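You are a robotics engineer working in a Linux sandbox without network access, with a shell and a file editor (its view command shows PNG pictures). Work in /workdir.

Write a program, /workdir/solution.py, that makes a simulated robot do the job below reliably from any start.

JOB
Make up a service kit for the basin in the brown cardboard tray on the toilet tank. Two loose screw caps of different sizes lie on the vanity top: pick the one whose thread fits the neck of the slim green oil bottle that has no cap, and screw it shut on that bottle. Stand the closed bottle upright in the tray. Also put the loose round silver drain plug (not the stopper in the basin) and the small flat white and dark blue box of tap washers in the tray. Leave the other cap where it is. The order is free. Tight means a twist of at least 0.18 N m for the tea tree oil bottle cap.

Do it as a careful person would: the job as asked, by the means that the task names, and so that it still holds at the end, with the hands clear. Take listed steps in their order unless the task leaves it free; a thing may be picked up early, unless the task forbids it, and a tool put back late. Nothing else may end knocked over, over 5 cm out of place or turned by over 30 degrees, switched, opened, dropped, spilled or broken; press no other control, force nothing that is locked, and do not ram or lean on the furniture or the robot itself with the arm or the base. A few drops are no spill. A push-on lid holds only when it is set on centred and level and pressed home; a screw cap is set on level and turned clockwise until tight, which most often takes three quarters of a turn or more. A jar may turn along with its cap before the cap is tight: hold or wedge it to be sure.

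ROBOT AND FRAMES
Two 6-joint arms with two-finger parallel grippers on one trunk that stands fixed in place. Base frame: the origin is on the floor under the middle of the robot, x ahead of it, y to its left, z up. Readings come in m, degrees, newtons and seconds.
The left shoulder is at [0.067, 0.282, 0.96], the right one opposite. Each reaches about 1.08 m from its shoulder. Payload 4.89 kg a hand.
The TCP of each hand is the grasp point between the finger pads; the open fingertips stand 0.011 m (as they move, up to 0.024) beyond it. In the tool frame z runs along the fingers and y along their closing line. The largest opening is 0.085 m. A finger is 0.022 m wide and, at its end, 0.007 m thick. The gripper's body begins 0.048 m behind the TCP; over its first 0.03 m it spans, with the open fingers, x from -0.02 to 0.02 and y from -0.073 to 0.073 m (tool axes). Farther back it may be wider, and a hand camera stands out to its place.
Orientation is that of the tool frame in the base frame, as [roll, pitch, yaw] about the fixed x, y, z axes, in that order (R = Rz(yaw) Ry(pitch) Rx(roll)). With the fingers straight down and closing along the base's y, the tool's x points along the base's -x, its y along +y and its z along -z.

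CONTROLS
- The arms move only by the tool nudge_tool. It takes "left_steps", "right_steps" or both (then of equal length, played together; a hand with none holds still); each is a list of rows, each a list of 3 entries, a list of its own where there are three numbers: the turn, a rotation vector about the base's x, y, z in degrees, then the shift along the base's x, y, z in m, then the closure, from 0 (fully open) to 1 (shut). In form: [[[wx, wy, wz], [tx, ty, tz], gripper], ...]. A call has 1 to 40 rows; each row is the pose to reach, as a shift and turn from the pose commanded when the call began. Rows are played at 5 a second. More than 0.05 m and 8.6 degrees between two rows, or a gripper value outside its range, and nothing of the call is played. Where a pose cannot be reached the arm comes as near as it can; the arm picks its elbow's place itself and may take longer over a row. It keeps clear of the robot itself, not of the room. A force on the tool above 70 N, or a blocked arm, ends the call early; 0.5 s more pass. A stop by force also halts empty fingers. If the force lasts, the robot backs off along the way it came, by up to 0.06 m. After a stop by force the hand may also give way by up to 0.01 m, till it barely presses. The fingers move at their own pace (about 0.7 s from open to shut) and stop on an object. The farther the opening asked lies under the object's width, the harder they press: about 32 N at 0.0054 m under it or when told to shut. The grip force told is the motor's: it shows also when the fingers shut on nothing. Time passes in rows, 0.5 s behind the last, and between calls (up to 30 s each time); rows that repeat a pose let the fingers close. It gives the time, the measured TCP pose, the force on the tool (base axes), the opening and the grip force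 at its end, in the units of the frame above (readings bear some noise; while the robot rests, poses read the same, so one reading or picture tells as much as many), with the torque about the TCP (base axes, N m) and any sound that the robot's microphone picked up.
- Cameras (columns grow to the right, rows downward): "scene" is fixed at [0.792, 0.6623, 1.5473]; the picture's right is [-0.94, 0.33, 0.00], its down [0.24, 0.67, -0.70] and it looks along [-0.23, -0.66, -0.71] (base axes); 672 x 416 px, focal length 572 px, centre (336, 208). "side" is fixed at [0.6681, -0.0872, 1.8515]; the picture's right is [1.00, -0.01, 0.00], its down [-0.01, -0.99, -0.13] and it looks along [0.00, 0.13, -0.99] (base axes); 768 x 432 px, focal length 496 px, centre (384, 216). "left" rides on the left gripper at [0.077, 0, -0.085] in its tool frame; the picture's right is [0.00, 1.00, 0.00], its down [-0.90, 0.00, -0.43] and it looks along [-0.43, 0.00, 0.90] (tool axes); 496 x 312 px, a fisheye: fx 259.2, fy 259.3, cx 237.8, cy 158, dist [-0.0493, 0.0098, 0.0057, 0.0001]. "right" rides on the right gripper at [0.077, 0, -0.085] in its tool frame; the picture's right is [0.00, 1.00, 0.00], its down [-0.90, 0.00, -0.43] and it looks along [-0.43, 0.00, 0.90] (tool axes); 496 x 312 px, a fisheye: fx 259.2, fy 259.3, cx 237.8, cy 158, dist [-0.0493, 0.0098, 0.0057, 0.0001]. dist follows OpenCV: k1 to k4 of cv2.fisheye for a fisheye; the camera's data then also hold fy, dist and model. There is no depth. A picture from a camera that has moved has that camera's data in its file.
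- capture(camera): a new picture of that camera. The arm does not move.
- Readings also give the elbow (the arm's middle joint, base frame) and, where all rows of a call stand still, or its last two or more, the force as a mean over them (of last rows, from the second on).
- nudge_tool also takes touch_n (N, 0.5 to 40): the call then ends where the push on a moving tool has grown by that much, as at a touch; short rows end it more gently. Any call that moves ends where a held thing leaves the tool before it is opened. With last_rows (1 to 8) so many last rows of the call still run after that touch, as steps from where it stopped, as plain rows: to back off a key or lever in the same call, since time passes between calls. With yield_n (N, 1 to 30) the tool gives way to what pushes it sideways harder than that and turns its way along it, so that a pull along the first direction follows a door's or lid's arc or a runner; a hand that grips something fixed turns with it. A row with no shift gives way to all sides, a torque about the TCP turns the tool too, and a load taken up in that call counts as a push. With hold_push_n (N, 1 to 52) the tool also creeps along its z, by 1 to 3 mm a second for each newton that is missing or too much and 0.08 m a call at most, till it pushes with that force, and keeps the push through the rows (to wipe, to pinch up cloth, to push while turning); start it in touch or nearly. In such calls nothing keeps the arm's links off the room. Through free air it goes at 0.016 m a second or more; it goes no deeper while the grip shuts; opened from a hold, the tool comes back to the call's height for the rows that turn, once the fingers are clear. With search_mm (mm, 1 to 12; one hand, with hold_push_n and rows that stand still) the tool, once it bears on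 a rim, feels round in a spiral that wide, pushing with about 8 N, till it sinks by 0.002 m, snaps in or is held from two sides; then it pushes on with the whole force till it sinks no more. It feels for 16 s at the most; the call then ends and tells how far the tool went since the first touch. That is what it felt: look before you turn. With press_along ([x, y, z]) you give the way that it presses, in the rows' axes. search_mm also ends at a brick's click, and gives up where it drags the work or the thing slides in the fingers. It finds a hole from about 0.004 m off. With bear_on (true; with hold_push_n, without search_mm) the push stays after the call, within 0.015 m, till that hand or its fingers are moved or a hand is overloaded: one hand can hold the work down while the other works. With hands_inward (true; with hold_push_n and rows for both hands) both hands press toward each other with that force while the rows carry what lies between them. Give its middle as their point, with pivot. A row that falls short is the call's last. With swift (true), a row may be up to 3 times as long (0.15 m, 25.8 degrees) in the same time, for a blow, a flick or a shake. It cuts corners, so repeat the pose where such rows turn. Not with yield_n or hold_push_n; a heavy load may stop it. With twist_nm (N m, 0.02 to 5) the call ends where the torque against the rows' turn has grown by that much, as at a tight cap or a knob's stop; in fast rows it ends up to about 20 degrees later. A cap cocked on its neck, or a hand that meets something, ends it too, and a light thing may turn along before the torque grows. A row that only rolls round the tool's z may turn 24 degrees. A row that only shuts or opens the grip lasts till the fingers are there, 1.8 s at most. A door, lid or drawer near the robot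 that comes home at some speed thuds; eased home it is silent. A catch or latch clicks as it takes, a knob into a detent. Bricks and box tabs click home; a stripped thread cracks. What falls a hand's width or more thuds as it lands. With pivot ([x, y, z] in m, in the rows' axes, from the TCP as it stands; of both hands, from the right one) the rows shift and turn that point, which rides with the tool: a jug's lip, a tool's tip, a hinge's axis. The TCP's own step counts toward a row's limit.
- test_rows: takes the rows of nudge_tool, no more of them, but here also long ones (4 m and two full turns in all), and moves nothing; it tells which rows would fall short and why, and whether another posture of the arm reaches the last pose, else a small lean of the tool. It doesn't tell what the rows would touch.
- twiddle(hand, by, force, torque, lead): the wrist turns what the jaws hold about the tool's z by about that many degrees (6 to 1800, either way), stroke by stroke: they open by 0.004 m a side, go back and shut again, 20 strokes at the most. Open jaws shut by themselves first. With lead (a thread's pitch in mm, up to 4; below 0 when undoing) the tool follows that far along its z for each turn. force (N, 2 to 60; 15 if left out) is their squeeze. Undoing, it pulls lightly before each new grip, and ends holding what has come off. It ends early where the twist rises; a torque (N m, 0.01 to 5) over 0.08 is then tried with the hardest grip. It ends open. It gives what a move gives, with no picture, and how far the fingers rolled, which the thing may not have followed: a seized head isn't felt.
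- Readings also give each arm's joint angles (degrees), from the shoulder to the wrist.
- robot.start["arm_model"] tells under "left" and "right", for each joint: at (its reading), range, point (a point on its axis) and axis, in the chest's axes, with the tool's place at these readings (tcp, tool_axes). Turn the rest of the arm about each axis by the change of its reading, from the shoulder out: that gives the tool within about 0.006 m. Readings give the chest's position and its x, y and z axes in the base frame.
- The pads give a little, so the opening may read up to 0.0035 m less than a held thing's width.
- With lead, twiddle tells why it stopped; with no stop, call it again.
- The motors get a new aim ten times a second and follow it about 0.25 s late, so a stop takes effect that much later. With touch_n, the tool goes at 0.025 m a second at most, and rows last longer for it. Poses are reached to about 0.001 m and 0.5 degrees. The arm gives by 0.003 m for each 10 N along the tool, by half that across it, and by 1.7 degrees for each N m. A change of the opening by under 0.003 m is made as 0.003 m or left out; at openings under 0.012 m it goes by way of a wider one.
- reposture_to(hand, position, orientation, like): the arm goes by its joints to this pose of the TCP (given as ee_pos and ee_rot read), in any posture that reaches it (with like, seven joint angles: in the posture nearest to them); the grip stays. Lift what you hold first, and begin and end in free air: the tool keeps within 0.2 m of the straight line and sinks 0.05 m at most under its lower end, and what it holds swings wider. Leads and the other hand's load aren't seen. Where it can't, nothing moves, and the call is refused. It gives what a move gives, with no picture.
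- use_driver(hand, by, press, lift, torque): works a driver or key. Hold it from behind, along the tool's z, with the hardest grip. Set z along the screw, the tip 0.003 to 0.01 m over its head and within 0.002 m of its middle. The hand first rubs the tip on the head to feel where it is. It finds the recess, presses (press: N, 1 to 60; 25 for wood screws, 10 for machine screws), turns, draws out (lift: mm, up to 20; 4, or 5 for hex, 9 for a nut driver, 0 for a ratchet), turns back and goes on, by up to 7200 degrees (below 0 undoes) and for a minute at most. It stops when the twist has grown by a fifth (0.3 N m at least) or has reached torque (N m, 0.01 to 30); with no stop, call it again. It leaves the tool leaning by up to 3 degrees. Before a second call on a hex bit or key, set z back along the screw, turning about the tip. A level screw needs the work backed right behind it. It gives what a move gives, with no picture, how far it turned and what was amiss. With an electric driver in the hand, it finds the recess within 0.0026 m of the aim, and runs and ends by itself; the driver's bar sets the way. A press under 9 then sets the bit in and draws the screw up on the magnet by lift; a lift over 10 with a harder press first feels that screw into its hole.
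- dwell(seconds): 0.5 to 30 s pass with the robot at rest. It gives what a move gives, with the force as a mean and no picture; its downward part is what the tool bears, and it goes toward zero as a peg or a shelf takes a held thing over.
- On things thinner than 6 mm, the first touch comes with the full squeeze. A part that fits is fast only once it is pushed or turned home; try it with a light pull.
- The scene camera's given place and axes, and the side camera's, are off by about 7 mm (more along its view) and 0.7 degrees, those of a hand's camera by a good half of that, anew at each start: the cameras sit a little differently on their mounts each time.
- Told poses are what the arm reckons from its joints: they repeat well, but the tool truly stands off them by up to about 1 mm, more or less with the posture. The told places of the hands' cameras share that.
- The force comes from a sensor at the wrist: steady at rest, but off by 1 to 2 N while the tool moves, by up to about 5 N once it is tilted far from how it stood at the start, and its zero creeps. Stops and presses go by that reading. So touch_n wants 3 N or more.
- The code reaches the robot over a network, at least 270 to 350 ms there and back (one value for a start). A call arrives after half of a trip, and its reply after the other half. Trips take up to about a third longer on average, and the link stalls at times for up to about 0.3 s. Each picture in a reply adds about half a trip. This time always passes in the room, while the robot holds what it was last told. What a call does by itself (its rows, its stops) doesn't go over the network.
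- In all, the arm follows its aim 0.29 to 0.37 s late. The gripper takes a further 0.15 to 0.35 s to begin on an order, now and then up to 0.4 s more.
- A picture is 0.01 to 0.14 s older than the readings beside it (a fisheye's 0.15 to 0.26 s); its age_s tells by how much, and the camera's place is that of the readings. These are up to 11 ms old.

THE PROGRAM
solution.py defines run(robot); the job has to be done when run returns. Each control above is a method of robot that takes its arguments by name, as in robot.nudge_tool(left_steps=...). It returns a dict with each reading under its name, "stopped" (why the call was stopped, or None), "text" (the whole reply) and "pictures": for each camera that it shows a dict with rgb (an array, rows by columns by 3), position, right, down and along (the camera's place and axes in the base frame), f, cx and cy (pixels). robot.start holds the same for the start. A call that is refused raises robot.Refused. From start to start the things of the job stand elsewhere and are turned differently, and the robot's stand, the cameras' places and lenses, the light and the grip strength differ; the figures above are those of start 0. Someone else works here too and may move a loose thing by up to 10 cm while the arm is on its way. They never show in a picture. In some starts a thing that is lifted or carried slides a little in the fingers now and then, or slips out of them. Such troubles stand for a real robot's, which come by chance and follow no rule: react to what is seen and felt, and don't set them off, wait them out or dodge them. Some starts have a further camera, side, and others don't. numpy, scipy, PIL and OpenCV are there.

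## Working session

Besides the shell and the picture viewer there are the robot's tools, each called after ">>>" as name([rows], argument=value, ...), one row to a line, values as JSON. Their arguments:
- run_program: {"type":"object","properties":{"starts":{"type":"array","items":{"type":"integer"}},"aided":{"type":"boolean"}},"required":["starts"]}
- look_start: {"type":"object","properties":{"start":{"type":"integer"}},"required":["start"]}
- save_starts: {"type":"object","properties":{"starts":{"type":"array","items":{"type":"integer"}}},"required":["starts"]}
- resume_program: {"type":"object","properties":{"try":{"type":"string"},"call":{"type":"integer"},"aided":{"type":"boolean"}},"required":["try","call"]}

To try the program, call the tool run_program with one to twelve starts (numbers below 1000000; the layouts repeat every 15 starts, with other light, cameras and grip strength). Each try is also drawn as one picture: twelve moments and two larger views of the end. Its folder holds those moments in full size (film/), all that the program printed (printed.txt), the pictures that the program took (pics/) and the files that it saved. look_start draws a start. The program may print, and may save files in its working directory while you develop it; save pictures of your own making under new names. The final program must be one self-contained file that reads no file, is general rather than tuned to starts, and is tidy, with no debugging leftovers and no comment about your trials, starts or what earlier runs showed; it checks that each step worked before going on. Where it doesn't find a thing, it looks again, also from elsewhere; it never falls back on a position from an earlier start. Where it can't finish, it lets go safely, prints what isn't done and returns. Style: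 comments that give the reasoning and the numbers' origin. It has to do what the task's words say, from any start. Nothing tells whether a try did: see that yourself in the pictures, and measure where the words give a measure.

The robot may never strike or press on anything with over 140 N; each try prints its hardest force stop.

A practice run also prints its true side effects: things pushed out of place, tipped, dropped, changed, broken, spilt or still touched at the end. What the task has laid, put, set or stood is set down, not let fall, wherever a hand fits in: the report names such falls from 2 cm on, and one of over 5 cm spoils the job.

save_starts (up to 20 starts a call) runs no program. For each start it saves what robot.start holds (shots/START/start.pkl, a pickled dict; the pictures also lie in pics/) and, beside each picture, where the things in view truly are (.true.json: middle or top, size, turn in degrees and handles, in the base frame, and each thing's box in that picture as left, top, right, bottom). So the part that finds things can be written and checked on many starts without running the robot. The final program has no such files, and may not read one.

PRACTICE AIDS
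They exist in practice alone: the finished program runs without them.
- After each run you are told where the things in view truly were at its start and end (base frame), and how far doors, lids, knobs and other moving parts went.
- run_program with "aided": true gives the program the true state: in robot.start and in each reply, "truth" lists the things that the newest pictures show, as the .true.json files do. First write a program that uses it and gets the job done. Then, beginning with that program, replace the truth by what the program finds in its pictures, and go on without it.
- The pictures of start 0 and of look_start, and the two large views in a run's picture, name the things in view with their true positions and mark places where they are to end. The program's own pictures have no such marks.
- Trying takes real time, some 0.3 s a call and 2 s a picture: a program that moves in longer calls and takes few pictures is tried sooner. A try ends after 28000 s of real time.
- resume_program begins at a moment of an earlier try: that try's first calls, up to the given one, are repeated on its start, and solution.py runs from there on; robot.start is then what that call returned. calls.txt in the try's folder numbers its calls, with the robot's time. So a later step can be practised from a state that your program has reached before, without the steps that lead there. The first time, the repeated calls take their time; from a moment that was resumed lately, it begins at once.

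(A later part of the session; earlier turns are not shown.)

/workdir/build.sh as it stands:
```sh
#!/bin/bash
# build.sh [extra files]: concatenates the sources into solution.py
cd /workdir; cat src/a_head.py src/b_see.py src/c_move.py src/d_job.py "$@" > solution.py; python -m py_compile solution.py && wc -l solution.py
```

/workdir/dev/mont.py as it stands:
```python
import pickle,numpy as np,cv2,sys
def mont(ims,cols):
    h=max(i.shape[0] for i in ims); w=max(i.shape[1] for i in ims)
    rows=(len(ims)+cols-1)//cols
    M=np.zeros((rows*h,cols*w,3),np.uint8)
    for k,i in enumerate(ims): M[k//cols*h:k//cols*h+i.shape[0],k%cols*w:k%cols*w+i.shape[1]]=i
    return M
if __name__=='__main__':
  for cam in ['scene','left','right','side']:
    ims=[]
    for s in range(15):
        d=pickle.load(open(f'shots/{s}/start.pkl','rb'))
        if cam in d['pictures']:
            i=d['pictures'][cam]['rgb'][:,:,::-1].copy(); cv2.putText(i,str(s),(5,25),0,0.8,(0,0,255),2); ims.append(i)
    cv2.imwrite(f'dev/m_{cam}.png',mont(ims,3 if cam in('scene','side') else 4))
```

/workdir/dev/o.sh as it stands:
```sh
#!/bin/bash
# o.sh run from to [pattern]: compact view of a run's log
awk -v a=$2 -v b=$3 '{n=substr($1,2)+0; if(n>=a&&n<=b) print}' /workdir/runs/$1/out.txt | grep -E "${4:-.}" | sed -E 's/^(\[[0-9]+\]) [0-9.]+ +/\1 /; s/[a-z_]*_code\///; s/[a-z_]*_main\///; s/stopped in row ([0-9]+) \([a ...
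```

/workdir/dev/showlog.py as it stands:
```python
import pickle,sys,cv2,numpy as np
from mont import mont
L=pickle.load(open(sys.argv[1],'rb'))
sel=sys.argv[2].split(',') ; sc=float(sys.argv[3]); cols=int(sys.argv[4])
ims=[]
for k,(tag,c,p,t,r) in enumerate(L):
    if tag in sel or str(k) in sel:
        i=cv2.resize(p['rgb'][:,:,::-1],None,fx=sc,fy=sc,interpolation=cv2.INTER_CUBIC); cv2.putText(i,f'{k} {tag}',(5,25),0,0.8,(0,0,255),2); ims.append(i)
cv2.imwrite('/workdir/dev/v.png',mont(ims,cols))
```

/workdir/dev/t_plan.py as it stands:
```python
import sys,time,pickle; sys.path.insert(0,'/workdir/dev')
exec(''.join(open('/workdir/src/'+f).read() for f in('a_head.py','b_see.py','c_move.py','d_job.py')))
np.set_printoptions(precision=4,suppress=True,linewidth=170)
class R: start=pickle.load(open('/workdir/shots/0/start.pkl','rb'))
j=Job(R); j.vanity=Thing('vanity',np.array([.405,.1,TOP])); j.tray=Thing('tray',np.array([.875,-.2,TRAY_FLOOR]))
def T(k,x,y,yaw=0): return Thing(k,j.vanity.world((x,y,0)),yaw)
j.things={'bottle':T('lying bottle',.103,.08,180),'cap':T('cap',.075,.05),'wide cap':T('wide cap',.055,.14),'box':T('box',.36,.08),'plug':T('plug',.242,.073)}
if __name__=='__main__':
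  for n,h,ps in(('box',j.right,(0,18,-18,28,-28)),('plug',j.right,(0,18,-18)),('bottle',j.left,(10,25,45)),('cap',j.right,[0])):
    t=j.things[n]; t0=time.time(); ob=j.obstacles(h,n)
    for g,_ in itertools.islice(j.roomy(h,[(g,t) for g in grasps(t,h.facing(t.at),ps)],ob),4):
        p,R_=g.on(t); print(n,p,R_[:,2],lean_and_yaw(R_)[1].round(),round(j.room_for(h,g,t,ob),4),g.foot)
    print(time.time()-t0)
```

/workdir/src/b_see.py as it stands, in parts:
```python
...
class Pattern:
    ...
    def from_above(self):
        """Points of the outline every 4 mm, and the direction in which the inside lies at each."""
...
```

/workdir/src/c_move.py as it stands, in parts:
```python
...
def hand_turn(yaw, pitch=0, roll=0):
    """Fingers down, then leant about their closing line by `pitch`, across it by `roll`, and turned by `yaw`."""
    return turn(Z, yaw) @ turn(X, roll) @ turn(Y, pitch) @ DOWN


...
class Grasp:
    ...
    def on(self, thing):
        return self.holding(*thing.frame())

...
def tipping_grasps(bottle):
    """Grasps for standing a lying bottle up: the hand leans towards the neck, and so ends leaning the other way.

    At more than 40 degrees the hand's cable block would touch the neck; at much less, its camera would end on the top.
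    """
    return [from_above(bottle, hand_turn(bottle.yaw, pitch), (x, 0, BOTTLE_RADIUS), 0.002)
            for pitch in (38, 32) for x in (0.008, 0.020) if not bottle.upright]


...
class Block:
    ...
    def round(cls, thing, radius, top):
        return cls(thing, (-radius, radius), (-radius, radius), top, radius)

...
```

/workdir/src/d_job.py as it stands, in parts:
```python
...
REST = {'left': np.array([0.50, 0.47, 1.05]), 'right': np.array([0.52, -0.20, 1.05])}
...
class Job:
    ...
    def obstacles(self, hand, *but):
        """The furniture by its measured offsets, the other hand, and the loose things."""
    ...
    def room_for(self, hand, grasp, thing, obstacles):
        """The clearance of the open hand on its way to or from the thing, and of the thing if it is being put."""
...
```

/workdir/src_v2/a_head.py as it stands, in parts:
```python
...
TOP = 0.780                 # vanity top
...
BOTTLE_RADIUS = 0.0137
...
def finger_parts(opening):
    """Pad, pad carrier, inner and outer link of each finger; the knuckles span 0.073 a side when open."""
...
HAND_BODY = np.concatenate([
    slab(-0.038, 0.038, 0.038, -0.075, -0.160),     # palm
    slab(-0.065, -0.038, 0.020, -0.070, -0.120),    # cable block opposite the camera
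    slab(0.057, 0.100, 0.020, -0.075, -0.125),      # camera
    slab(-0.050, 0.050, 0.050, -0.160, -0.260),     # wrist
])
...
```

```bash
cd /workdir/dev; cat > t_tmp.py <<'E'
from t_plan import *
for n in('plug','box'): j.things.pop(n)
h=j.left; b=j.things['bottle']; j.right.readings['right_ee_pos']=REST['right']
for pitch in (45,40,35,30):
  for x in (0,-.008,-.016,-.024):
    g=from_above(b,hand_turn(b.yaw,pitch),(x,0,BOTTLE_RADIUS),0.002)
    body=np.concatenate([HAND_BODY]+finger_parts(0.0275)[2:4])
    q=(body-g.foot)@g.axes; d=np.hypot(np.maximum(np.hypot(q[:,0],q[:,1])-BOTTLE_RADIUS,0),np.maximum(q[:,2]-0.15,0))
    print(pitch,x,'self gap',d[:len(HAND_BODY)].min().round(4),'room %.4f'%j.room_for(h,g,b,j.obstacles(h,'bottle')),'low end %.3f'%q[:,2].min(),'low pick %.3f'%((g.on(b)[0]+HAND_BODY@g.on(b)[1].T)[:,2].min()-TOP), 'pad ctr off axis', np.round(((0.012*Z-g.foot)@g.axes),4))
E
python t_tmp.py
```

```text
45 0 self gap 0.0248 room -0.0017 low end 0.068 low pick 0.030 pad ctr off axis [-0.0046  0.      0.0771]
45 -0.008 self gap 0.0183 room 0.0032 low end 0.060 low pick 0.030 pad ctr off axis [-0.0046  0.      0.0691]
45 -0.016 self gap 0.0136 room 0.0062 low end 0.052 low pick 0.030 pad ctr off axis [-0.0046  0.      0.0611]
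45 -0.024 self gap 0.0076 room 0.0072 low end 0.044 low pick 0.030 pad ctr off axis [-0.0046  0.      0.0531]
40 0 self gap 0.0277 room -0.0006 low end 0.056 low pick 0.039 pad ctr off axis [-0.0046  0.      0.0763]
40 -0.008 self gap 0.0231 room 0.0053 low end 0.048 low pick 0.039 pad ctr off axis [-0.0046  0.      0.0683]
40 -0.016 self gap 0.0175 room 0.0092 low end 0.040 low pick 0.039 pad ctr off axis [-0.0046  0.      0.0603]
40 -0.024 self gap 0.0128 room 0.0107 low end 0.032 low pick 0.039 pad ctr off axis [-0.0046  0.      0.0523]
35 0 self gap 0.032 room 0.0006 low end 0.044 low pick 0.048 pad ctr off axis [-0.0044  0.      0.0756]
35 -0.008 self gap 0.0273 room 0.0071 low end 0.036 low pick 0.048 pad ctr off axis [-0.0044  0.      0.0676]
35 -0.016 self gap 0.0229 room 0.0121 low end 0.028 low pick 0.048 pad ctr off axis [-0.0044  0.      0.0596]
35 -0.024 self gap 0.0207 room 0.0140 low end 0.020 low pick 0.048 pad ctr off axis [-0.0044  0.      0.0516]
30 0 self gap 0.0365 room 0.0019 low end 0.032 low pick 0.056 pad ctr off axis [-0.0042  0.      0.0749]
30 -0.008 self gap 0.0323 room 0.0086 low end 0.024 low pick 0.056 pad ctr off axis [-0.0042  0.      0.0669]
30 -0.016 self gap 0.0297 room 0.0149 low end 0.016 low pick 0.056 pad ctr off axis [-0.0042  0.      0.0589]
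30 -0.024 self gap 0.029 room 0.0173 low end 0.008 low pick 0.056 pad ctr off axis [-0.0042  0.      0.0509]
```

```bash
cd /workdir; python - <<'E'
def sub(f,a,b):
    s=open(f).read(); assert s.count(a)==1,(f,a,s.count(a)); open(f,'w').write(s.replace(a,b))
sub('src/c_move.py',"for pitch in (38, 32) for x in (0.008, 0.020) if","for pitch in (40, 35) for x in (-0.005, -0.015, -0.024, 0.01) if")
sub('src/c_move.py',"At more than 40 degrees the hand's cable block would touch the neck; at much less, its camera would end on the top.","With much more lean the hand's cable block would touch the neck; with much less, its camera would end on the top.")
E
./build.sh dev/tail.py; python -m pyflakes solution.py 2>&1 | head
```

```text
1478 solution.py
python3.13: No module named pyflakes
```

>>> run_program(starts=[4,10,12,2], aided=true)

```text
start 4: the program ran to its end; ended at 127 s after 94 calls; force stops 0; side effects: none; picture: runs/021_start4/film.png
truly, at the start (base frame, m): tea tree oil bottle middle [0.508, 0.13, 0.794], turned -90.0 degrees; plug middle [0.636, 0.107, 0.793], turned -164.0 degrees; bulb tray top [0.875, -0.25, 0.723], turned -90.0 degrees; tap washer box middle [0.765, 0.13, 0.792], turned -90.0 degrees; mouthwash bottle cap middle [0.46, 0.19, 0.79], turned -90.0 degrees; nail remover bottle cap middle [0.856, 0.131, 0.906], turned -90.0 degrees; soap dispenser pump middle [0.919, 0.308, 0.925], slid to -0.0 (shut 0.0, open 0.014); body mist can cap middle [0.926, 0.205, 1.011], turned -110.0 degrees; body mist can button middle [0.926, 0.205, 1.011], slid to -0.0 (shut 0.0, open 0.003); face wash tube middle [0.863, 0.192, 0.869], turned -98.0 degrees; serum bottle cap middle [0.887, 0.128, 0.947], turned -90.0 degrees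; body mist can cap middle [0.928, 0.162, 1.006], turned -110.0 degrees; body mist can button middle [0.928, 0.162, 1.009], slid to -0.0 (shut 0.0, open 0.003); tea tree oil bottle cap middle [0.48, 0.1, 0.79], turned -90.0 degrees; basin cold tap middle [0.882, 0.422, 0.847], turned to 0.0 degrees (shut 0.0, open 80.0); nail remover bottle middle [0.856, 0.131, 0.847], turned -90.0 degrees
truly, at the end (base frame, m): tea tree oil bottle middle [0.508, 0.13, 0.794], turned -90.0 degrees; plug middle [0.877, -0.337, 0.737], turned 169.0 degrees; bulb tray top [0.875, -0.25, 0.723], turned -90.0 degrees; tap washer box middle [0.878, -0.172, 0.736], turned -91.0 degrees; eye wash bottle cap middle [0.605, 0.786, 0.961], turned -90.0 degrees; lotion bottle cap middle [0.543, 0.804, 0.965], turned 125.0 degrees; toothbrush middle [0.465, 0.787, 0.874], turned -166.0 degrees; hair oil bottle cap middle [0.588, 0.819, 0.963], turned -90.0 degrees; mouthwash bottle cap middle [0.46, 0.19, 0.79], turned -90.0 degrees; eye wash bottle middle [0.605, 0.786, 0.875], turned -90.0 degrees; lotion bottle middle [0.543, 0.804, 0.877], turned 125.0 degrees; deodorant stick cap middle [0.493, 0.842, 0.939], turned -40.0 degrees; tea tree oil bottle cap middle [0.48, 0.1, 0.79], turned -90.0 degrees; hair oil bottle middle [0.588, 0.819, 0.881], turned -90.0 degrees; hairbrush middle [0.627, 0.839, 0.884], turned -101.0 degrees; deodorant stick cap middle [0.529, 0.866, 0.945], turned -28.0 degrees
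truly, parts that move: soap dispenser pump slides from 0 (shut) to 14 (open) mm: -0 at the start, -0 to -0 on the way, -0 at the end; body mist can button slides from 0 (shut) to 3 (open) mm: -0 at the start, -0 to -0 on the way, -0 at the end; basin cold tap turns from 0 (shut) to 80 (open) degrees: 0 at the start, 0 to 0 on the way, 0 at the end; right tip-out tray turns from 0 (shut) to 42 (open) degrees: -0 at the start, -0 to -0 on the way, -0 at the end; flush lever turns from 0 (shut) to 35 (open) degrees: -0 at the start, -0 to -0 on the way, -0 at the end; face wash tube flip lid turns from 0 (shut) to 150 (open) degrees: -0 at the start, -0 to -0 on the way, -0 at the end
[59] Setback: the rows must be a list of 1 to 40 entries.
[60] While letting go: the rows must be a list of 1 to 40 entries.
[61] While letting go: the rows must be a list of 1 to 40 entries.
[62] While letting go: the rows must be a list of 1 to 40 entries.
[63] Setback: the rows must be a list of 1 to 40 entries.
[64] While letting go: the rows must be a list of 1 to 40 entries.
[65] While letting go: the rows must be a list of 1 to 40 entries.
[66] While letting go: the rows must be a list of 1 to 40 entries.
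[67] Setback: the rows must be a list of 1 to 40 entries.
[68] While letting go: the rows must be a list of 1 to 40 entries.
[69] While letting go: the rows must be a list of 1 to 40 entries.
[70] While letting go: the rows must be a list of 1 to 40 entries.
[71] Setback: the rows must be a list of 1 to 40 entries.
[72] While letting go: the rows must be a list of 1 to 40 entries.
[73] While letting go: the rows must be a list of 1 to 40 entries.
[74] While letting go: the rows must be a list of 1 to 40 entries.
[75] Setback: the rows must be a list of 1 to 40 entries.
[76] While letting go: the rows must be a list of 1 to 40 entries.
[77] While letting go: the rows must be a list of 1 to 40 entries.
[78] While letting go: the rows must be a list of 1 to 40 entries.
[79] Setback: the rows must be a list of 1 to 40 entries.
[80] While letting go: the rows must be a list of 1 to 40 entries.
[81] While letting go: the rows must be a list of 1 to 40 entries.
[82] While letting go: the rows must be a list of 1 to 40 entries.
[83] Setback: the rows must be a list of 1 to 40 entries.
[84] While letting go: the rows must be a list of 1 to 40 entries.
[85] While letting go: the rows must be a list of 1 to 40 entries.
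[86] While letting go: the rows must be a list of 1 to 40 entries.
[94] Not done: the cap is not tight on the bottle.
[94] The plug is in the tray.
[94] Not done: the closed bottle is not in the tray.
[94] The box is in the tray.

start 10: the program ran to its end; ended at 274 s after 161 calls; force stops 0; side effects: none; picture: runs/021_start10/film.png
truly, at the start (base frame, m): tea tree oil bottle middle [0.508, 0.23, 0.794], turned -90.0 degrees; plug middle [0.661, 0.257, 0.793], turned -156.0 degrees; bulb tray top [0.875, -0.15, 0.723], turned -90.0 degrees; tap washer box middle [0.765, 0.23, 0.792], turned -90.0 degrees; mouthwash bottle cap middle [0.46, 0.29, 0.79], turned -90.0 degrees; soap dispenser pump middle [0.919, 0.408, 0.925], slid to -0.0 (shut 0.0, open 0.014); basin cold tap middle [0.882, 0.522, 0.847], turned to 0.0 degrees (shut 0.0, open 80.0); body mist can cap middle [0.926, 0.305, 1.011], turned -110.0 degrees; body mist can button middle [0.926, 0.305, 1.011], slid to -0.0 (shut 0.0, open 0.003); tea tree oil bottle cap middle [0.48, 0.2, 0.79], turned -90.0 degrees; face wash tube middle [0.863, 0.292, 0.869], turned -98.0 degrees; nail remover bottle cap middle [0.856, 0.231, 0.906], turned -90.0 degrees; serum bottle cap middle [0.887, 0.228, 0.947], turned -90.0 degrees; body mist can cap middle [0.928, 0.262, 1.006], turned -110.0 degrees; body mist can button middle [0.928, 0.262, 1.009], slid to -0.0 (shut 0.0, open 0.003); pop-up drain rod middle [0.908, 0.59, 0.864], slid to -0.0 (shut 0.0, open 0.03)
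truly, at the end (base frame, m): tea tree oil bottle middle [0.859, -0.155, 0.796], turned 173.0 degrees; plug middle [0.876, -0.236, 0.737], turned 163.0 degrees; bulb tray top [0.875, -0.15, 0.723], turned -90.0 degrees; tap washer box middle [0.876, -0.071, 0.736], turned -90.0 degrees; mouthwash bottle cap middle [0.46, 0.29, 0.79], turned -90.0 degrees; tea tree oil bottle cap middle [0.859, -0.155, 0.864], turned -118.0 degrees; right tip-out tray middle [0.457, 0.389, 0.649], turned to -0.0 degrees (shut 0.0, open 42.0); basin cold tap middle [0.882, 0.522, 0.847], turned to 0.0 degrees (shut 0.0, open 80.0); soap dispenser pump middle [0.919, 0.408, 0.925], slid to -0.0 (shut 0.0, open 0.014); basin stopper middle [0.675, 0.59, 0.66], slid to 0.0 (shut 0.0, open 0.01); face wash tube middle [0.863, 0.292, 0.869], turned -98.0 degrees
truly, parts that move: soap dispenser pump slides from 0 (shut) to 14 (open) mm: -0 at the start, -0 to -0 on the way, -0 at the end; basin cold tap turns from 0 (shut) to 80 (open) degrees: 0 at the start, 0 to 0 on the way, 0 at the end; body mist can button slides from 0 (shut) to 3 (open) mm: -0 at the start, -0 to -0 on the way, -0 at the end; pop-up drain rod slides from 0 (shut) to 30 (open) mm: -0 at the start, -0 to -0 on the way, -0 at the end; right tip-out tray turns from 0 (shut) to 42 (open) degrees: -0 at the start, -0 to -0 on the way, -0 at the end; basin stopper slides from 0 (shut) to 10 (open) mm: 0 at the start, 0 to 0 on the way, 0 at the end; flush lever turns from 0 (shut) to 35 (open) degrees: -0 at the start, -0 to -0 on the way, -0 at the end; face wash tube flip lid turns from 0 (shut) to 150 (open) degrees: -0 at the start, -0 to -0 on the way, -0 at the end
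[161] The plug is in the tray.
[161] The closed bottle is in the tray.
[161] The box is in the tray.

start 12: the program ran to its end; ended at 370 s after 259 calls; force stops 0; side effects: none; picture: runs/021_start12/film.png
truly, at the start (base frame, m): tea tree oil bottle middle [0.458, 0.23, 0.794], turned -90.0 degrees; plug middle [0.605, 0.22, 0.793], turned -137.0 degrees; bulb tray top [0.825, -0.15, 0.723], turned -90.0 degrees; tap washer box middle [0.715, 0.23, 0.792], turned -90.0 degrees; body mist can cap middle [0.876, 0.305, 1.011], turned -110.0 degrees; body mist can button middle [0.876, 0.305, 1.011], slid to -0.0 (shut 0.0, open 0.003); nail remover bottle cap middle [0.806, 0.231, 0.906], turned -90.0 degrees; serum bottle cap middle [0.837, 0.228, 0.947], turned -90.0 degrees; body mist can cap middle [0.878, 0.262, 1.006], turned -110.0 degrees; body mist can button middle [0.878, 0.262, 1.009], slid to -0.0 (shut 0.0, open 0.003); face wash tube middle [0.813, 0.292, 0.869], turned -98.0 degrees; soap dispenser pump middle [0.869, 0.408, 0.925], slid to -0.0 (shut 0.0, open 0.014); hair oil bottle cap middle [0.883, 0.21, 0.999], turned -105.0 degrees; argan oil bottle cap middle [0.816, 0.142, 0.941], turned -90.0 degrees; nail remover bottle middle [0.806, 0.231, 0.847], turned -90.0 degrees; body mist can middle [0.876, 0.305, 0.893], turned -110.0 degrees
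truly, at the end (base frame, m): tea tree oil bottle middle [0.532, 0.271, 0.852], turned 90.0 degrees; plug middle [0.826, -0.236, 0.737], turned -180.0 degrees; bulb tray top [0.825, -0.15, 0.723], turned -90.0 degrees; tap washer box middle [0.827, -0.071, 0.736], turned -90.0 degrees; tea tree oil bottle cap middle [0.453, 0.229, 0.79], turned 151.0 degrees; mouthwash bottle cap middle [0.41, 0.29, 0.79], turned -90.0 degrees; basin cold tap middle [0.832, 0.522, 0.847], turned to 0.0 degrees (shut 0.0, open 80.0); nail remover bottle middle [0.806, 0.231, 0.847], turned -90.0 degrees; soap dispenser pump middle [0.869, 0.408, 0.925], slid to -0.0 (shut 0.0, open 0.014); nail remover bottle cap middle [0.806, 0.231, 0.906], turned -90.0 degrees; face wash tube middle [0.813, 0.292, 0.869], turned -98.0 degrees; body mist can cap middle [0.876, 0.305, 1.011], turned -110.0 degrees; body mist can button middle [0.876, 0.305, 1.011], slid to -0.0 (shut 0.0, open 0.003); argan oil bottle middle [0.816, 0.142, 0.872], turned -90.0 degrees; pop-up drain rod middle [0.858, 0.59, 0.864], slid to -0.0 (shut 0.0, open 0.03); serum bottle middle [0.837, 0.228, 0.87], turned -90.0 degrees
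truly, parts that move: body mist can button slides from 0 (shut) to 3 (open) mm: -0 at the start, -0 to -0 on the way, -0 at the end; soap dispenser pump slides from 0 (shut) to 14 (open) mm: -0 at the start, -0 to -0 on the way, -0 at the end; basin cold tap turns from 0 (shut) to 80 (open) degrees: 0 at the start, 0 to 0 on the way, 0 at the end; pop-up drain rod slides from 0 (shut) to 30 (open) mm: -0 at the start, -0 to -0 on the way, -0 at the end; basin stopper slides from 0 (shut) to 10 (open) mm: 0 at the start, 0 to 0 on the way, 0 at the end; basin hot tap turns from 0 (shut) to 80 (open) degrees: 0 at the start, 0 to 0 on the way, 0 at the end; flush lever turns from 0 (shut) to 35 (open) degrees: -0 at the start, -0 to -0 on the way, -0 at the end; face wash tube flip lid turns from 0 (shut) to 150 (open) degrees: -0 at the start, -0 to -0 on the way, -0 at the end
] While letting go: the rows must be a list of 1 to 40 entries.
[232] While letting go: the rows must be a list of 1 to 40 entries.
[232] Setback: the plug is not to be seen.
[233] While letting go: the rows must be a list of 1 to 40 entries.
[234] While letting go: the rows must be a list of 1 to 40 entries.
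[235] While letting go: the rows must be a list of 1 to 40 entries.
[235] Setback: the box is not to be seen.
[236] While letting go: the rows must be a list of 1 to 40 entries.
[237] While letting go: the rows must be a list of 1 to 40 entries.
[238] While letting go: the rows must be a list of 1 to 40 entries.
[238] Setback: the box is not to be seen.
[239] While letting go: the rows must be a list of 1 to 40 entries.
[240] While letting go: the rows must be a list of 1 to 40 entries.
[241] While letting go: the rows must be a list of 1 to 40 entries.
[241] Setback: the box is not to be seen.
[242] While letting go: the rows must be a list of 1 to 40 entries.
[243] While letting go: the rows must be a list of 1 to 40 entries.
[244] While letting go: the rows must be a list of 1 to 40 entries.
[244] Setback: the box is not to be seen.
[245] While letting go: the rows must be a list of 1 to 40 entries.
[246] While letting go: the rows must be a list of 1 to 40 entries.
[247] While letting go: the rows must be a list of 1 to 40 entries.
[247] Setback: the box is not to be seen.
[248] While letting go: the rows must be a list of 1 to 40 entries.
[249] While letting go: the rows must be a list of 1 to 40 entries.
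[250] While letting go: the rows must be a list of 1 to 40 entries.
[250] Setback: the box is not to be seen.
[251] While letting go: the rows must be a list of 1 to 40 entries.
[252] While letting go: the rows must be a list of 1 to 40 entries.
[253] While letting go: the rows must be a list of 1 to 40 entries.
[253] Setback: the box is not to be seen.
[254] While letting go: the rows must be a list of 1 to 40 entries.
[255] While letting go: the rows must be a list of 1 to 40 entries.
[256] While letting go: the rows must be a list of 1 to 40 entries.
[257] While letting go: the rows must be a list of 1 to 40 entries.
[258] While letting go: the rows must be a list of 1 to 40 entries.
[259] While letting go: the rows must be a list of 1 to 40 entries.
[259] Not done: the cap is not tight on the bottle.
[259] Not done: the plug is not in the tray.
[259] Not done: the closed bottle is not in the tray.
[259] Not done: the box is not in the tray.

start 2: the program ran to its end; ended at 278 s after 163 calls; force stops 0; side effects: none; picture: runs/021_start2/film.png
truly, at the start (base frame, m): tea tree oil bottle middle [0.458, 0.13, 0.794], turned -90.0 degrees; plug middle [0.596, 0.092, 0.793], turned -34.0 degrees; bulb tray top [0.825, -0.25, 0.723], turned -90.0 degrees; tap washer box middle [0.715, 0.13, 0.792], turned -90.0 degrees; soap dispenser pump middle [0.869, 0.308, 0.925], slid to -0.0 (shut 0.0, open 0.014); basin cold tap middle [0.832, 0.422, 0.847], turned to 0.0 degrees (shut 0.0, open 80.0); body mist can button middle [0.876, 0.205, 1.011], slid to -0.0 (shut 0.0, open 0.003); body mist can cap middle [0.876, 0.205, 1.011], turned -110.0 degrees; pop-up drain rod middle [0.858, 0.49, 0.864], slid to -0.0 (shut 0.0, open 0.03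); face wash tube middle [0.813, 0.192, 0.869], turned -98.0 degrees; soap dispenser middle [0.872, 0.298, 0.841], turned -160.0 degrees; body mist can middle [0.876, 0.205, 0.893], turned -110.0 degrees; nail remover bottle cap middle [0.806, 0.131, 0.906], turned -90.0 degrees; body mist can button middle [0.878, 0.162, 1.009], slid to -0.0 (shut 0.0, open 0.003); body mist can cap middle [0.878, 0.162, 1.006], turned -110.0 degrees; serum bottle cap middle [0.837, 0.128, 0.947], turned -90.0 degrees
truly, at the end (base frame, m): tea tree oil bottle middle [0.808, -0.26, 0.796], turned 147.0 degrees; plug middle [0.825, -0.34, 0.737], turned -68.0 degrees; bulb tray top [0.825, -0.25, 0.723], turned -90.0 degrees; tap washer box middle [0.828, -0.174, 0.736], turned -91.0 degrees; tea tree oil bottle cap middle [0.808, -0.26, 0.864], turned -119.0 degrees; mouthwash bottle cap middle [0.41, 0.19, 0.79], turned -90.0 degrees; basin cold tap middle [0.832, 0.422, 0.847], turned to 0.0 degrees (shut 0.0, open 80.0); argan oil bottle cap middle [0.816, 0.042, 0.941], turned -90.0 degrees; basin hot tap middle [0.832, 0.558, 0.847], turned to 0.0 degrees (shut 0.0, open 80.0); pop-up drain rod middle [0.858, 0.49, 0.864], slid to -0.0 (shut 0.0, open 0.03); basin stopper middle [0.625, 0.49, 0.66], slid to 0.0 (shut 0.0, open 0.01); aloe gel bottle cap middle [0.852, 0.031, 0.967], turned -90.0 degrees; body spray middle [0.678, 0.816, 0.904], turned -94.0 degrees; soap dispenser pump middle [0.869, 0.308, 0.925], slid to -0.0 (shut 0.0, open 0.014); toothbrush middle [0.781, 0.736, 0.865], turned -124.0 degrees; argan oil bottle middle [0.816, 0.042, 0.872], turned -90.0 degrees
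truly, parts that move: soap dispenser pump slides from 0 (shut) to 14 (open) mm: -0 at the start, -0 to -0 on the way, -0 at the end; basin cold tap turns from 0 (shut) to 80 (open) degrees: 0 at the start, 0 to 0 on the way, 0 at the end; body mist can button slides from 0 (shut) to 3 (open) mm: -0 at the start, -0 to -0 on the way, -0 at the end; pop-up drain rod slides from 0 (shut) to 30 (open) mm: -0 at the start, -0 to -0 on the way, -0 at the end; right tip-out tray turns from 0 (shut) to 42 (open) degrees: -0 at the start, -0 to -0 on the way, -0 at the end; flush lever turns from 0 (shut) to 35 (open) degrees: -0 at the start, -0 to -0 on the way, -0 at the end; face wash tube flip lid turns from 0 (shut) to 150 (open) degrees: -0 at the start, -0 to -0 on the way, -0 at the end; basin hot tap turns from 0 (shut) to 80 (open) degrees: 0 at the start, 0 to 0 on the way, 0 at the end
[163] The plug is in the tray.
[163] The closed bottle is in the tray.
[163] The box is in the tray.
```

```bash
cd /workdir; W=210 dev/o.sh 021_start4 52 60 | head -30; echo; grep PRINT runs/021_start12/out.txt | head -4 | cut -c1-150; W=210 dev/o.sh 021_start12 74 125 '^\[[0-9]+\] [0-9.]+ (l|r|test|PRINT| +held)' | head -50
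```

```text
[52] r bring/approach/get_to n21  p[0.8785,-0.1709,0.773] r[179.9,-0.2,89.4] w0.064 F[0.2,0.0,-0.3] Tz0.01 j98.4 
[53] pic#13 right 
[53] spot tray: tray [0.8743,-0.2501,0.723] -0 q[0.83,0.49] err[-0.7,-0.1]
[54] r set_down/feel n13 ['touch_n'] p[0.8787,-0.1718,0.7455] r[-180.0,-0.2,89.4] w0.064 F[-0.3,0.1,1.3] Tz-0.01 j98.4 STOP8 touch
[55] r set_down/release/set_jaws n1  p[0.8786,-0.1718,0.7455] r[-180.0,-0.2,89.4] w0.0713 F[0.1,0.1,0.2] Tz0.0 j98.4 
[56] r set_down/release/set_jaws n1  p[0.8786,-0.1718,0.7455] r[-180.0,-0.2,89.4] w0.0772 F[-0.1,0.0,0.0] Tz0.0 j98.4 
[57] r set_down/release n4  p[0.8785,-0.1717,0.7906] r[179.9,-0.2,89.4] w0.0772 F[-0.1,0.1,-0.1] Tz-0.02 j98.4 
[58] pic#14 right set_down/see_again
[58] spot box: box [0.8787,-0.1711,0.723] -1 q[0.95,1.0] err[0.7,0.9]
[59] PRINT Setback: the rows must be a list of 1 to 40 entries.
[60] PRINT While letting go: the rows must be a list of 1 to 40 entries.

[15] 25.8 PRINT Setback: the right camera does not see its fingers.
[24] 38.9 PRINT Setback: the right camera does not see its fingers.
[33] 51.8 PRINT Setback: the right camera does not see its fingers.
[42] 65.3 PRINT Setback: the right camera does not see its fingers.
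[75] r take/set_jaws n1  p[0.4749,0.2103,1.0203] r[-179.8,0.0,-169.8] w0.0395 F[0.4,-0.2,0.5] Tz0.01 j36.3 
[77] r take/approach/get_to n9  p[0.6051,0.2205,0.8615] r[179.7,0.2,-139.4] w0.0395 F[0.3,-0.3,0.7] Tz0.0 j-0.2 
[79] r take n1  p[0.6046,0.2195,0.8533] r[-179.6,0.1,-139.5] w0.0395 F[-0.2,0.2,0.1] Tz0.02 j0.0 
[80] r take/feel n8 ['touch_n'] p[0.6059,0.2196,0.8172] r[-179.6,0.1,-139.5] w0.0395 F[0.4,-0.7,0.4] Tz0.01 j0.0 
[82] r take/set_jaws n1  p[0.6059,0.2195,0.8167] r[-179.6,0.1,-139.5] w0.0199 F[0.1,-0.2,0.5] Tz0.02 j0.0 
[83] r lift n4  p[0.606,0.2194,0.8466] r[-179.6,0.1,-139.5] w0.0199 F[-0.2,-0.2,-0.6] Tz-0.01 j0.0 
[85] r bring/approach/get_to n23  p[0.8263,-0.2366,0.7901] r[180.0,0.0,180.0] w0.0199 F[-0.5,-0.2,-0.1] Tz0.02 j3.7 
[87] r set_down/feel n13 ['touch_n'] p[0.8262,-0.2365,0.7622] r[-179.9,0.0,180.0] w0.0199 F[0.4,-0.3,1.1] Tz0.01 j3.7 STOP8 touch
[88] r set_down/release/set_jaws n1  p[0.8262,-0.2365,0.7621] r[-179.9,0.0,180.0] w0.0269 F[0.2,-0.2,0.3] Tz0.01 j3.7 
[89] r set_down/release/set_jaws n1  p[0.8262,-0.2365,0.7621] r[-179.9,0.0,180.0] w0.0395 F[-0.2,-0.7,0.5] Tz0.02 j3.7 
[90] r set_down/release n4  p[0.8266,-0.2364,0.8074] r[180.0,0.0,180.0] w0.0395 F[0.4,0.0,0.4] Tz0.0 j3.7 
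[93] r find/get_to n24  p[0.6398,0.1246,0.9802] r[-179.9,0.0,180.0] w0.0851 F[-0.2,-0.3,-0.1] Tz0.0 j33.6 
[94] r find/get_to n4  p[0.5957,0.21,0.9795] r[-179.9,0.0,180.0] w0.0851 F[-0.2,-0.2,0.2] Tz0.01 j40.3 
[96] r take/set_jaws n1  p[0.5957,0.2098,0.9797] r[180.0,-0.1,180.0] w0.0773 F[0.0,-0.5,0.3] Tz0.01 j40.3 
[98] r take/approach/get_to n15  p[0.7047,0.2306,0.8516] r[169.0,-0.1,89.8] w0.0773 F[-0.4,-0.1,0.3] Tz0.03 j128.4 
[101] r take/approach/get_to n3  p[0.6346,0.2241,0.8454] r[179.5,0.3,80.2] w0.0773 F[0.3,0.0,0.6] Tz0.01 j139.3 
[103] r take n1  p[0.6362,0.2205,0.8348] r[-179.8,-0.2,80.2] w0.0773 F[-0.4,-0.1,0.3] Tz0.01 j138.8 
[104] r take/feel n7 ['touch_n'] p[0.6356,0.2202,0.8002] r[-179.9,-0.2,80.2] w0.0773 F[-0.2,-0.1,0.3] Tz0.01 j138.8 
[106] r take/set_jaws n1  p[0.6356,0.2202,0.8004] r[-179.8,-0.2,80.2] w0.0644 F[-0.7,-0.4,1.4] Tz0.03 j138.8 
[107] r lift n4  p[0.6354,0.2198,0.83] r[-179.8,-0.2,80.2] w0.0644 F[0.0,-0.7,-0.5] Tz-0.01 j138.8 
[109] r bring/approach/get_to n20  p[0.8268,-0.0712,0.7727] r[180.0,0.0,89.6] w0.0644 F[-0.2,0.1,0.2] Tz0.02 j105.7 
[111] r set_down/feel n12 ['touch_n'] p[0.8264,-0.0713,0.743] r[180.0,0.0,89.6] w0.0644 F[0.2,0.2,0.9] Tz0.04 j105.7 STOP8 touch
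[112] r set_down/release/set_jaws n1  p[0.8265,-0.0714,0.7433] r[180.0,0.0,89.6] w0.0717 F[0.3,0.2,1.0] Tz0.03 j105.7 
[113] r set_down/release/set_jaws n1  p[0.8265,-0.0714,0.7433] r[180.0,0.0,89.6] w0.0777 F[0.9,0.0,0.8] Tz0.02 j105.7 
[114] r set_down/release n4  p[0.8265,-0.0712,0.7888] r[180.0,0.0,89.6] w0.0777 F[-0.3,-0.2,-0.3] Tz0.0 j105.7 
[117] r ottle/stand_bottle/rest/get_to n24  p[0.5201,-0.2002,1.0498] r[-179.8,0.2,-179.6] w0.0777 F[0.0,-0.1,-0.6] Tz0.01 j10.0 
[118] l tle/stand_bottle/take/set_jaws n1  p[0.5,0.4703,1.0499] r[-179.9,0.2,179.7] w0.0458 F[-1.3,0.2,-0.2] Tz0.0 j-24.6 
[120] l nd_bottle/take/approach/get_to n24  p[0.4556,0.2902,0.8941] r[157.7,-20.8,49.1] w0.0458 F[-1.4,0.0,-1.1] Tz0.0 j-135.8 
[121] l nd_bottle/take/approach/get_to n8  p[0.4415,0.2309,0.8415] r[-179.8,-39.7,-0.2] w0.0458 F[-1.9,-0.2,-1.1] Tz0.01 j-170.2 
[123] l hold_bottle/stand_bottle/take n1  p[0.4456,0.2285,0.8354] r[180.0,-40.2,0.4] w0.0458 F[-2.0,0.1,-1.2] Tz0.0 j-169.4 
[124] l _bottle/stand_bottle/take/feel n8 ['touch_n'] p[0.4701,0.229,0.8072] r[180.0,-40.2,0.5] w0.0458 F[-1.8,-0.6,-0.9] Tz0.05 j-170.2 
```

```bash
cd /workdir; W=150 dev/o.sh 021_start12 1 74 'pic|PRINT|spot' | head -50; cd dev; python showlog.py ../runs/021_start12/log.pkl 0,1,2,3,4,17 1.3 3
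```

```text
[3] pic#0 left calibrate
[5] pic#1 left calibrate
[9] pic#2 right calibrate
[11] pic#3 right calibrate
[13] pic#4 right calibrate
[15] pic#5 right calibrate
[15] PRINT Setback: the right camera does not see its fingers.
[18] pic#6 right calibrate
[20] pic#7 right calibrate
[22] pic#8 right calibrate
[24] pic#9 right calibrate
[24] PRINT Setback: the right camera does not see its fingers.
[27] pic#10 right calibrate
[29] pic#11 right calibrate
[31] pic#12 right calibrate
[33] pic#13 right calibrate
[33] PRINT Setback: the right camera does not see its fingers.
[36] pic#14 right calibrate
[38] pic#15 right calibrate
[40] pic#16 right calibrate
[42] pic#17 right calibrate
[42] PRINT Setback: the right camera does not see its fingers.
[45] pic#18 right calibrate
[47] pic#19 right calibrate
[49] pic#20 right calibrate
[51] pic#21 right calibrate
[51] PRINT Setback: the right camera does not see its fingers.
[54] pic#22 right calibrate
[56] pic#23 right calibrate
[58] pic#24 right calibrate
[60] pic#25 right calibrate
[60] PRINT Setback: the right camera does not see its fingers.
[63] pic#26 right calibrate
[65] pic#27 right calibrate
[68] pic#28 right 
[68] spot vanity: vanity [0.3558,0.1496,0.78] 0 q[0.94,1.0]
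[71] pic#29 right 
[71] spot tray: tray [0.8268,-0.149,0.723] -0 q[0.94,0.84] err[1.8,1.0]
[74] pic#30 right find
[74] spot lying bottle: lying bottle [0.4576,0.2304,0.78] -180 q[0.85,1.0] err[-0.4,0.4]
[74] spot box: box [0.7167,0.2301,0.78] -0 q[0.98,1.0] err[1.7,0.1]
[74] spot plug: plug [0.6048,0.2204,0.78] 0 q[0.71,1.0] err[-0.2,0.4]
[74] spot wide cap: wide cap [0.4099,0.2903,0.78] 0 q[1.0,1.0] err[-0.1,0.3]
[74] spot cap: cap [0.4299,0.2003,0.78] 0 q[1.0,1.0] err[-0.1,0.3]
```

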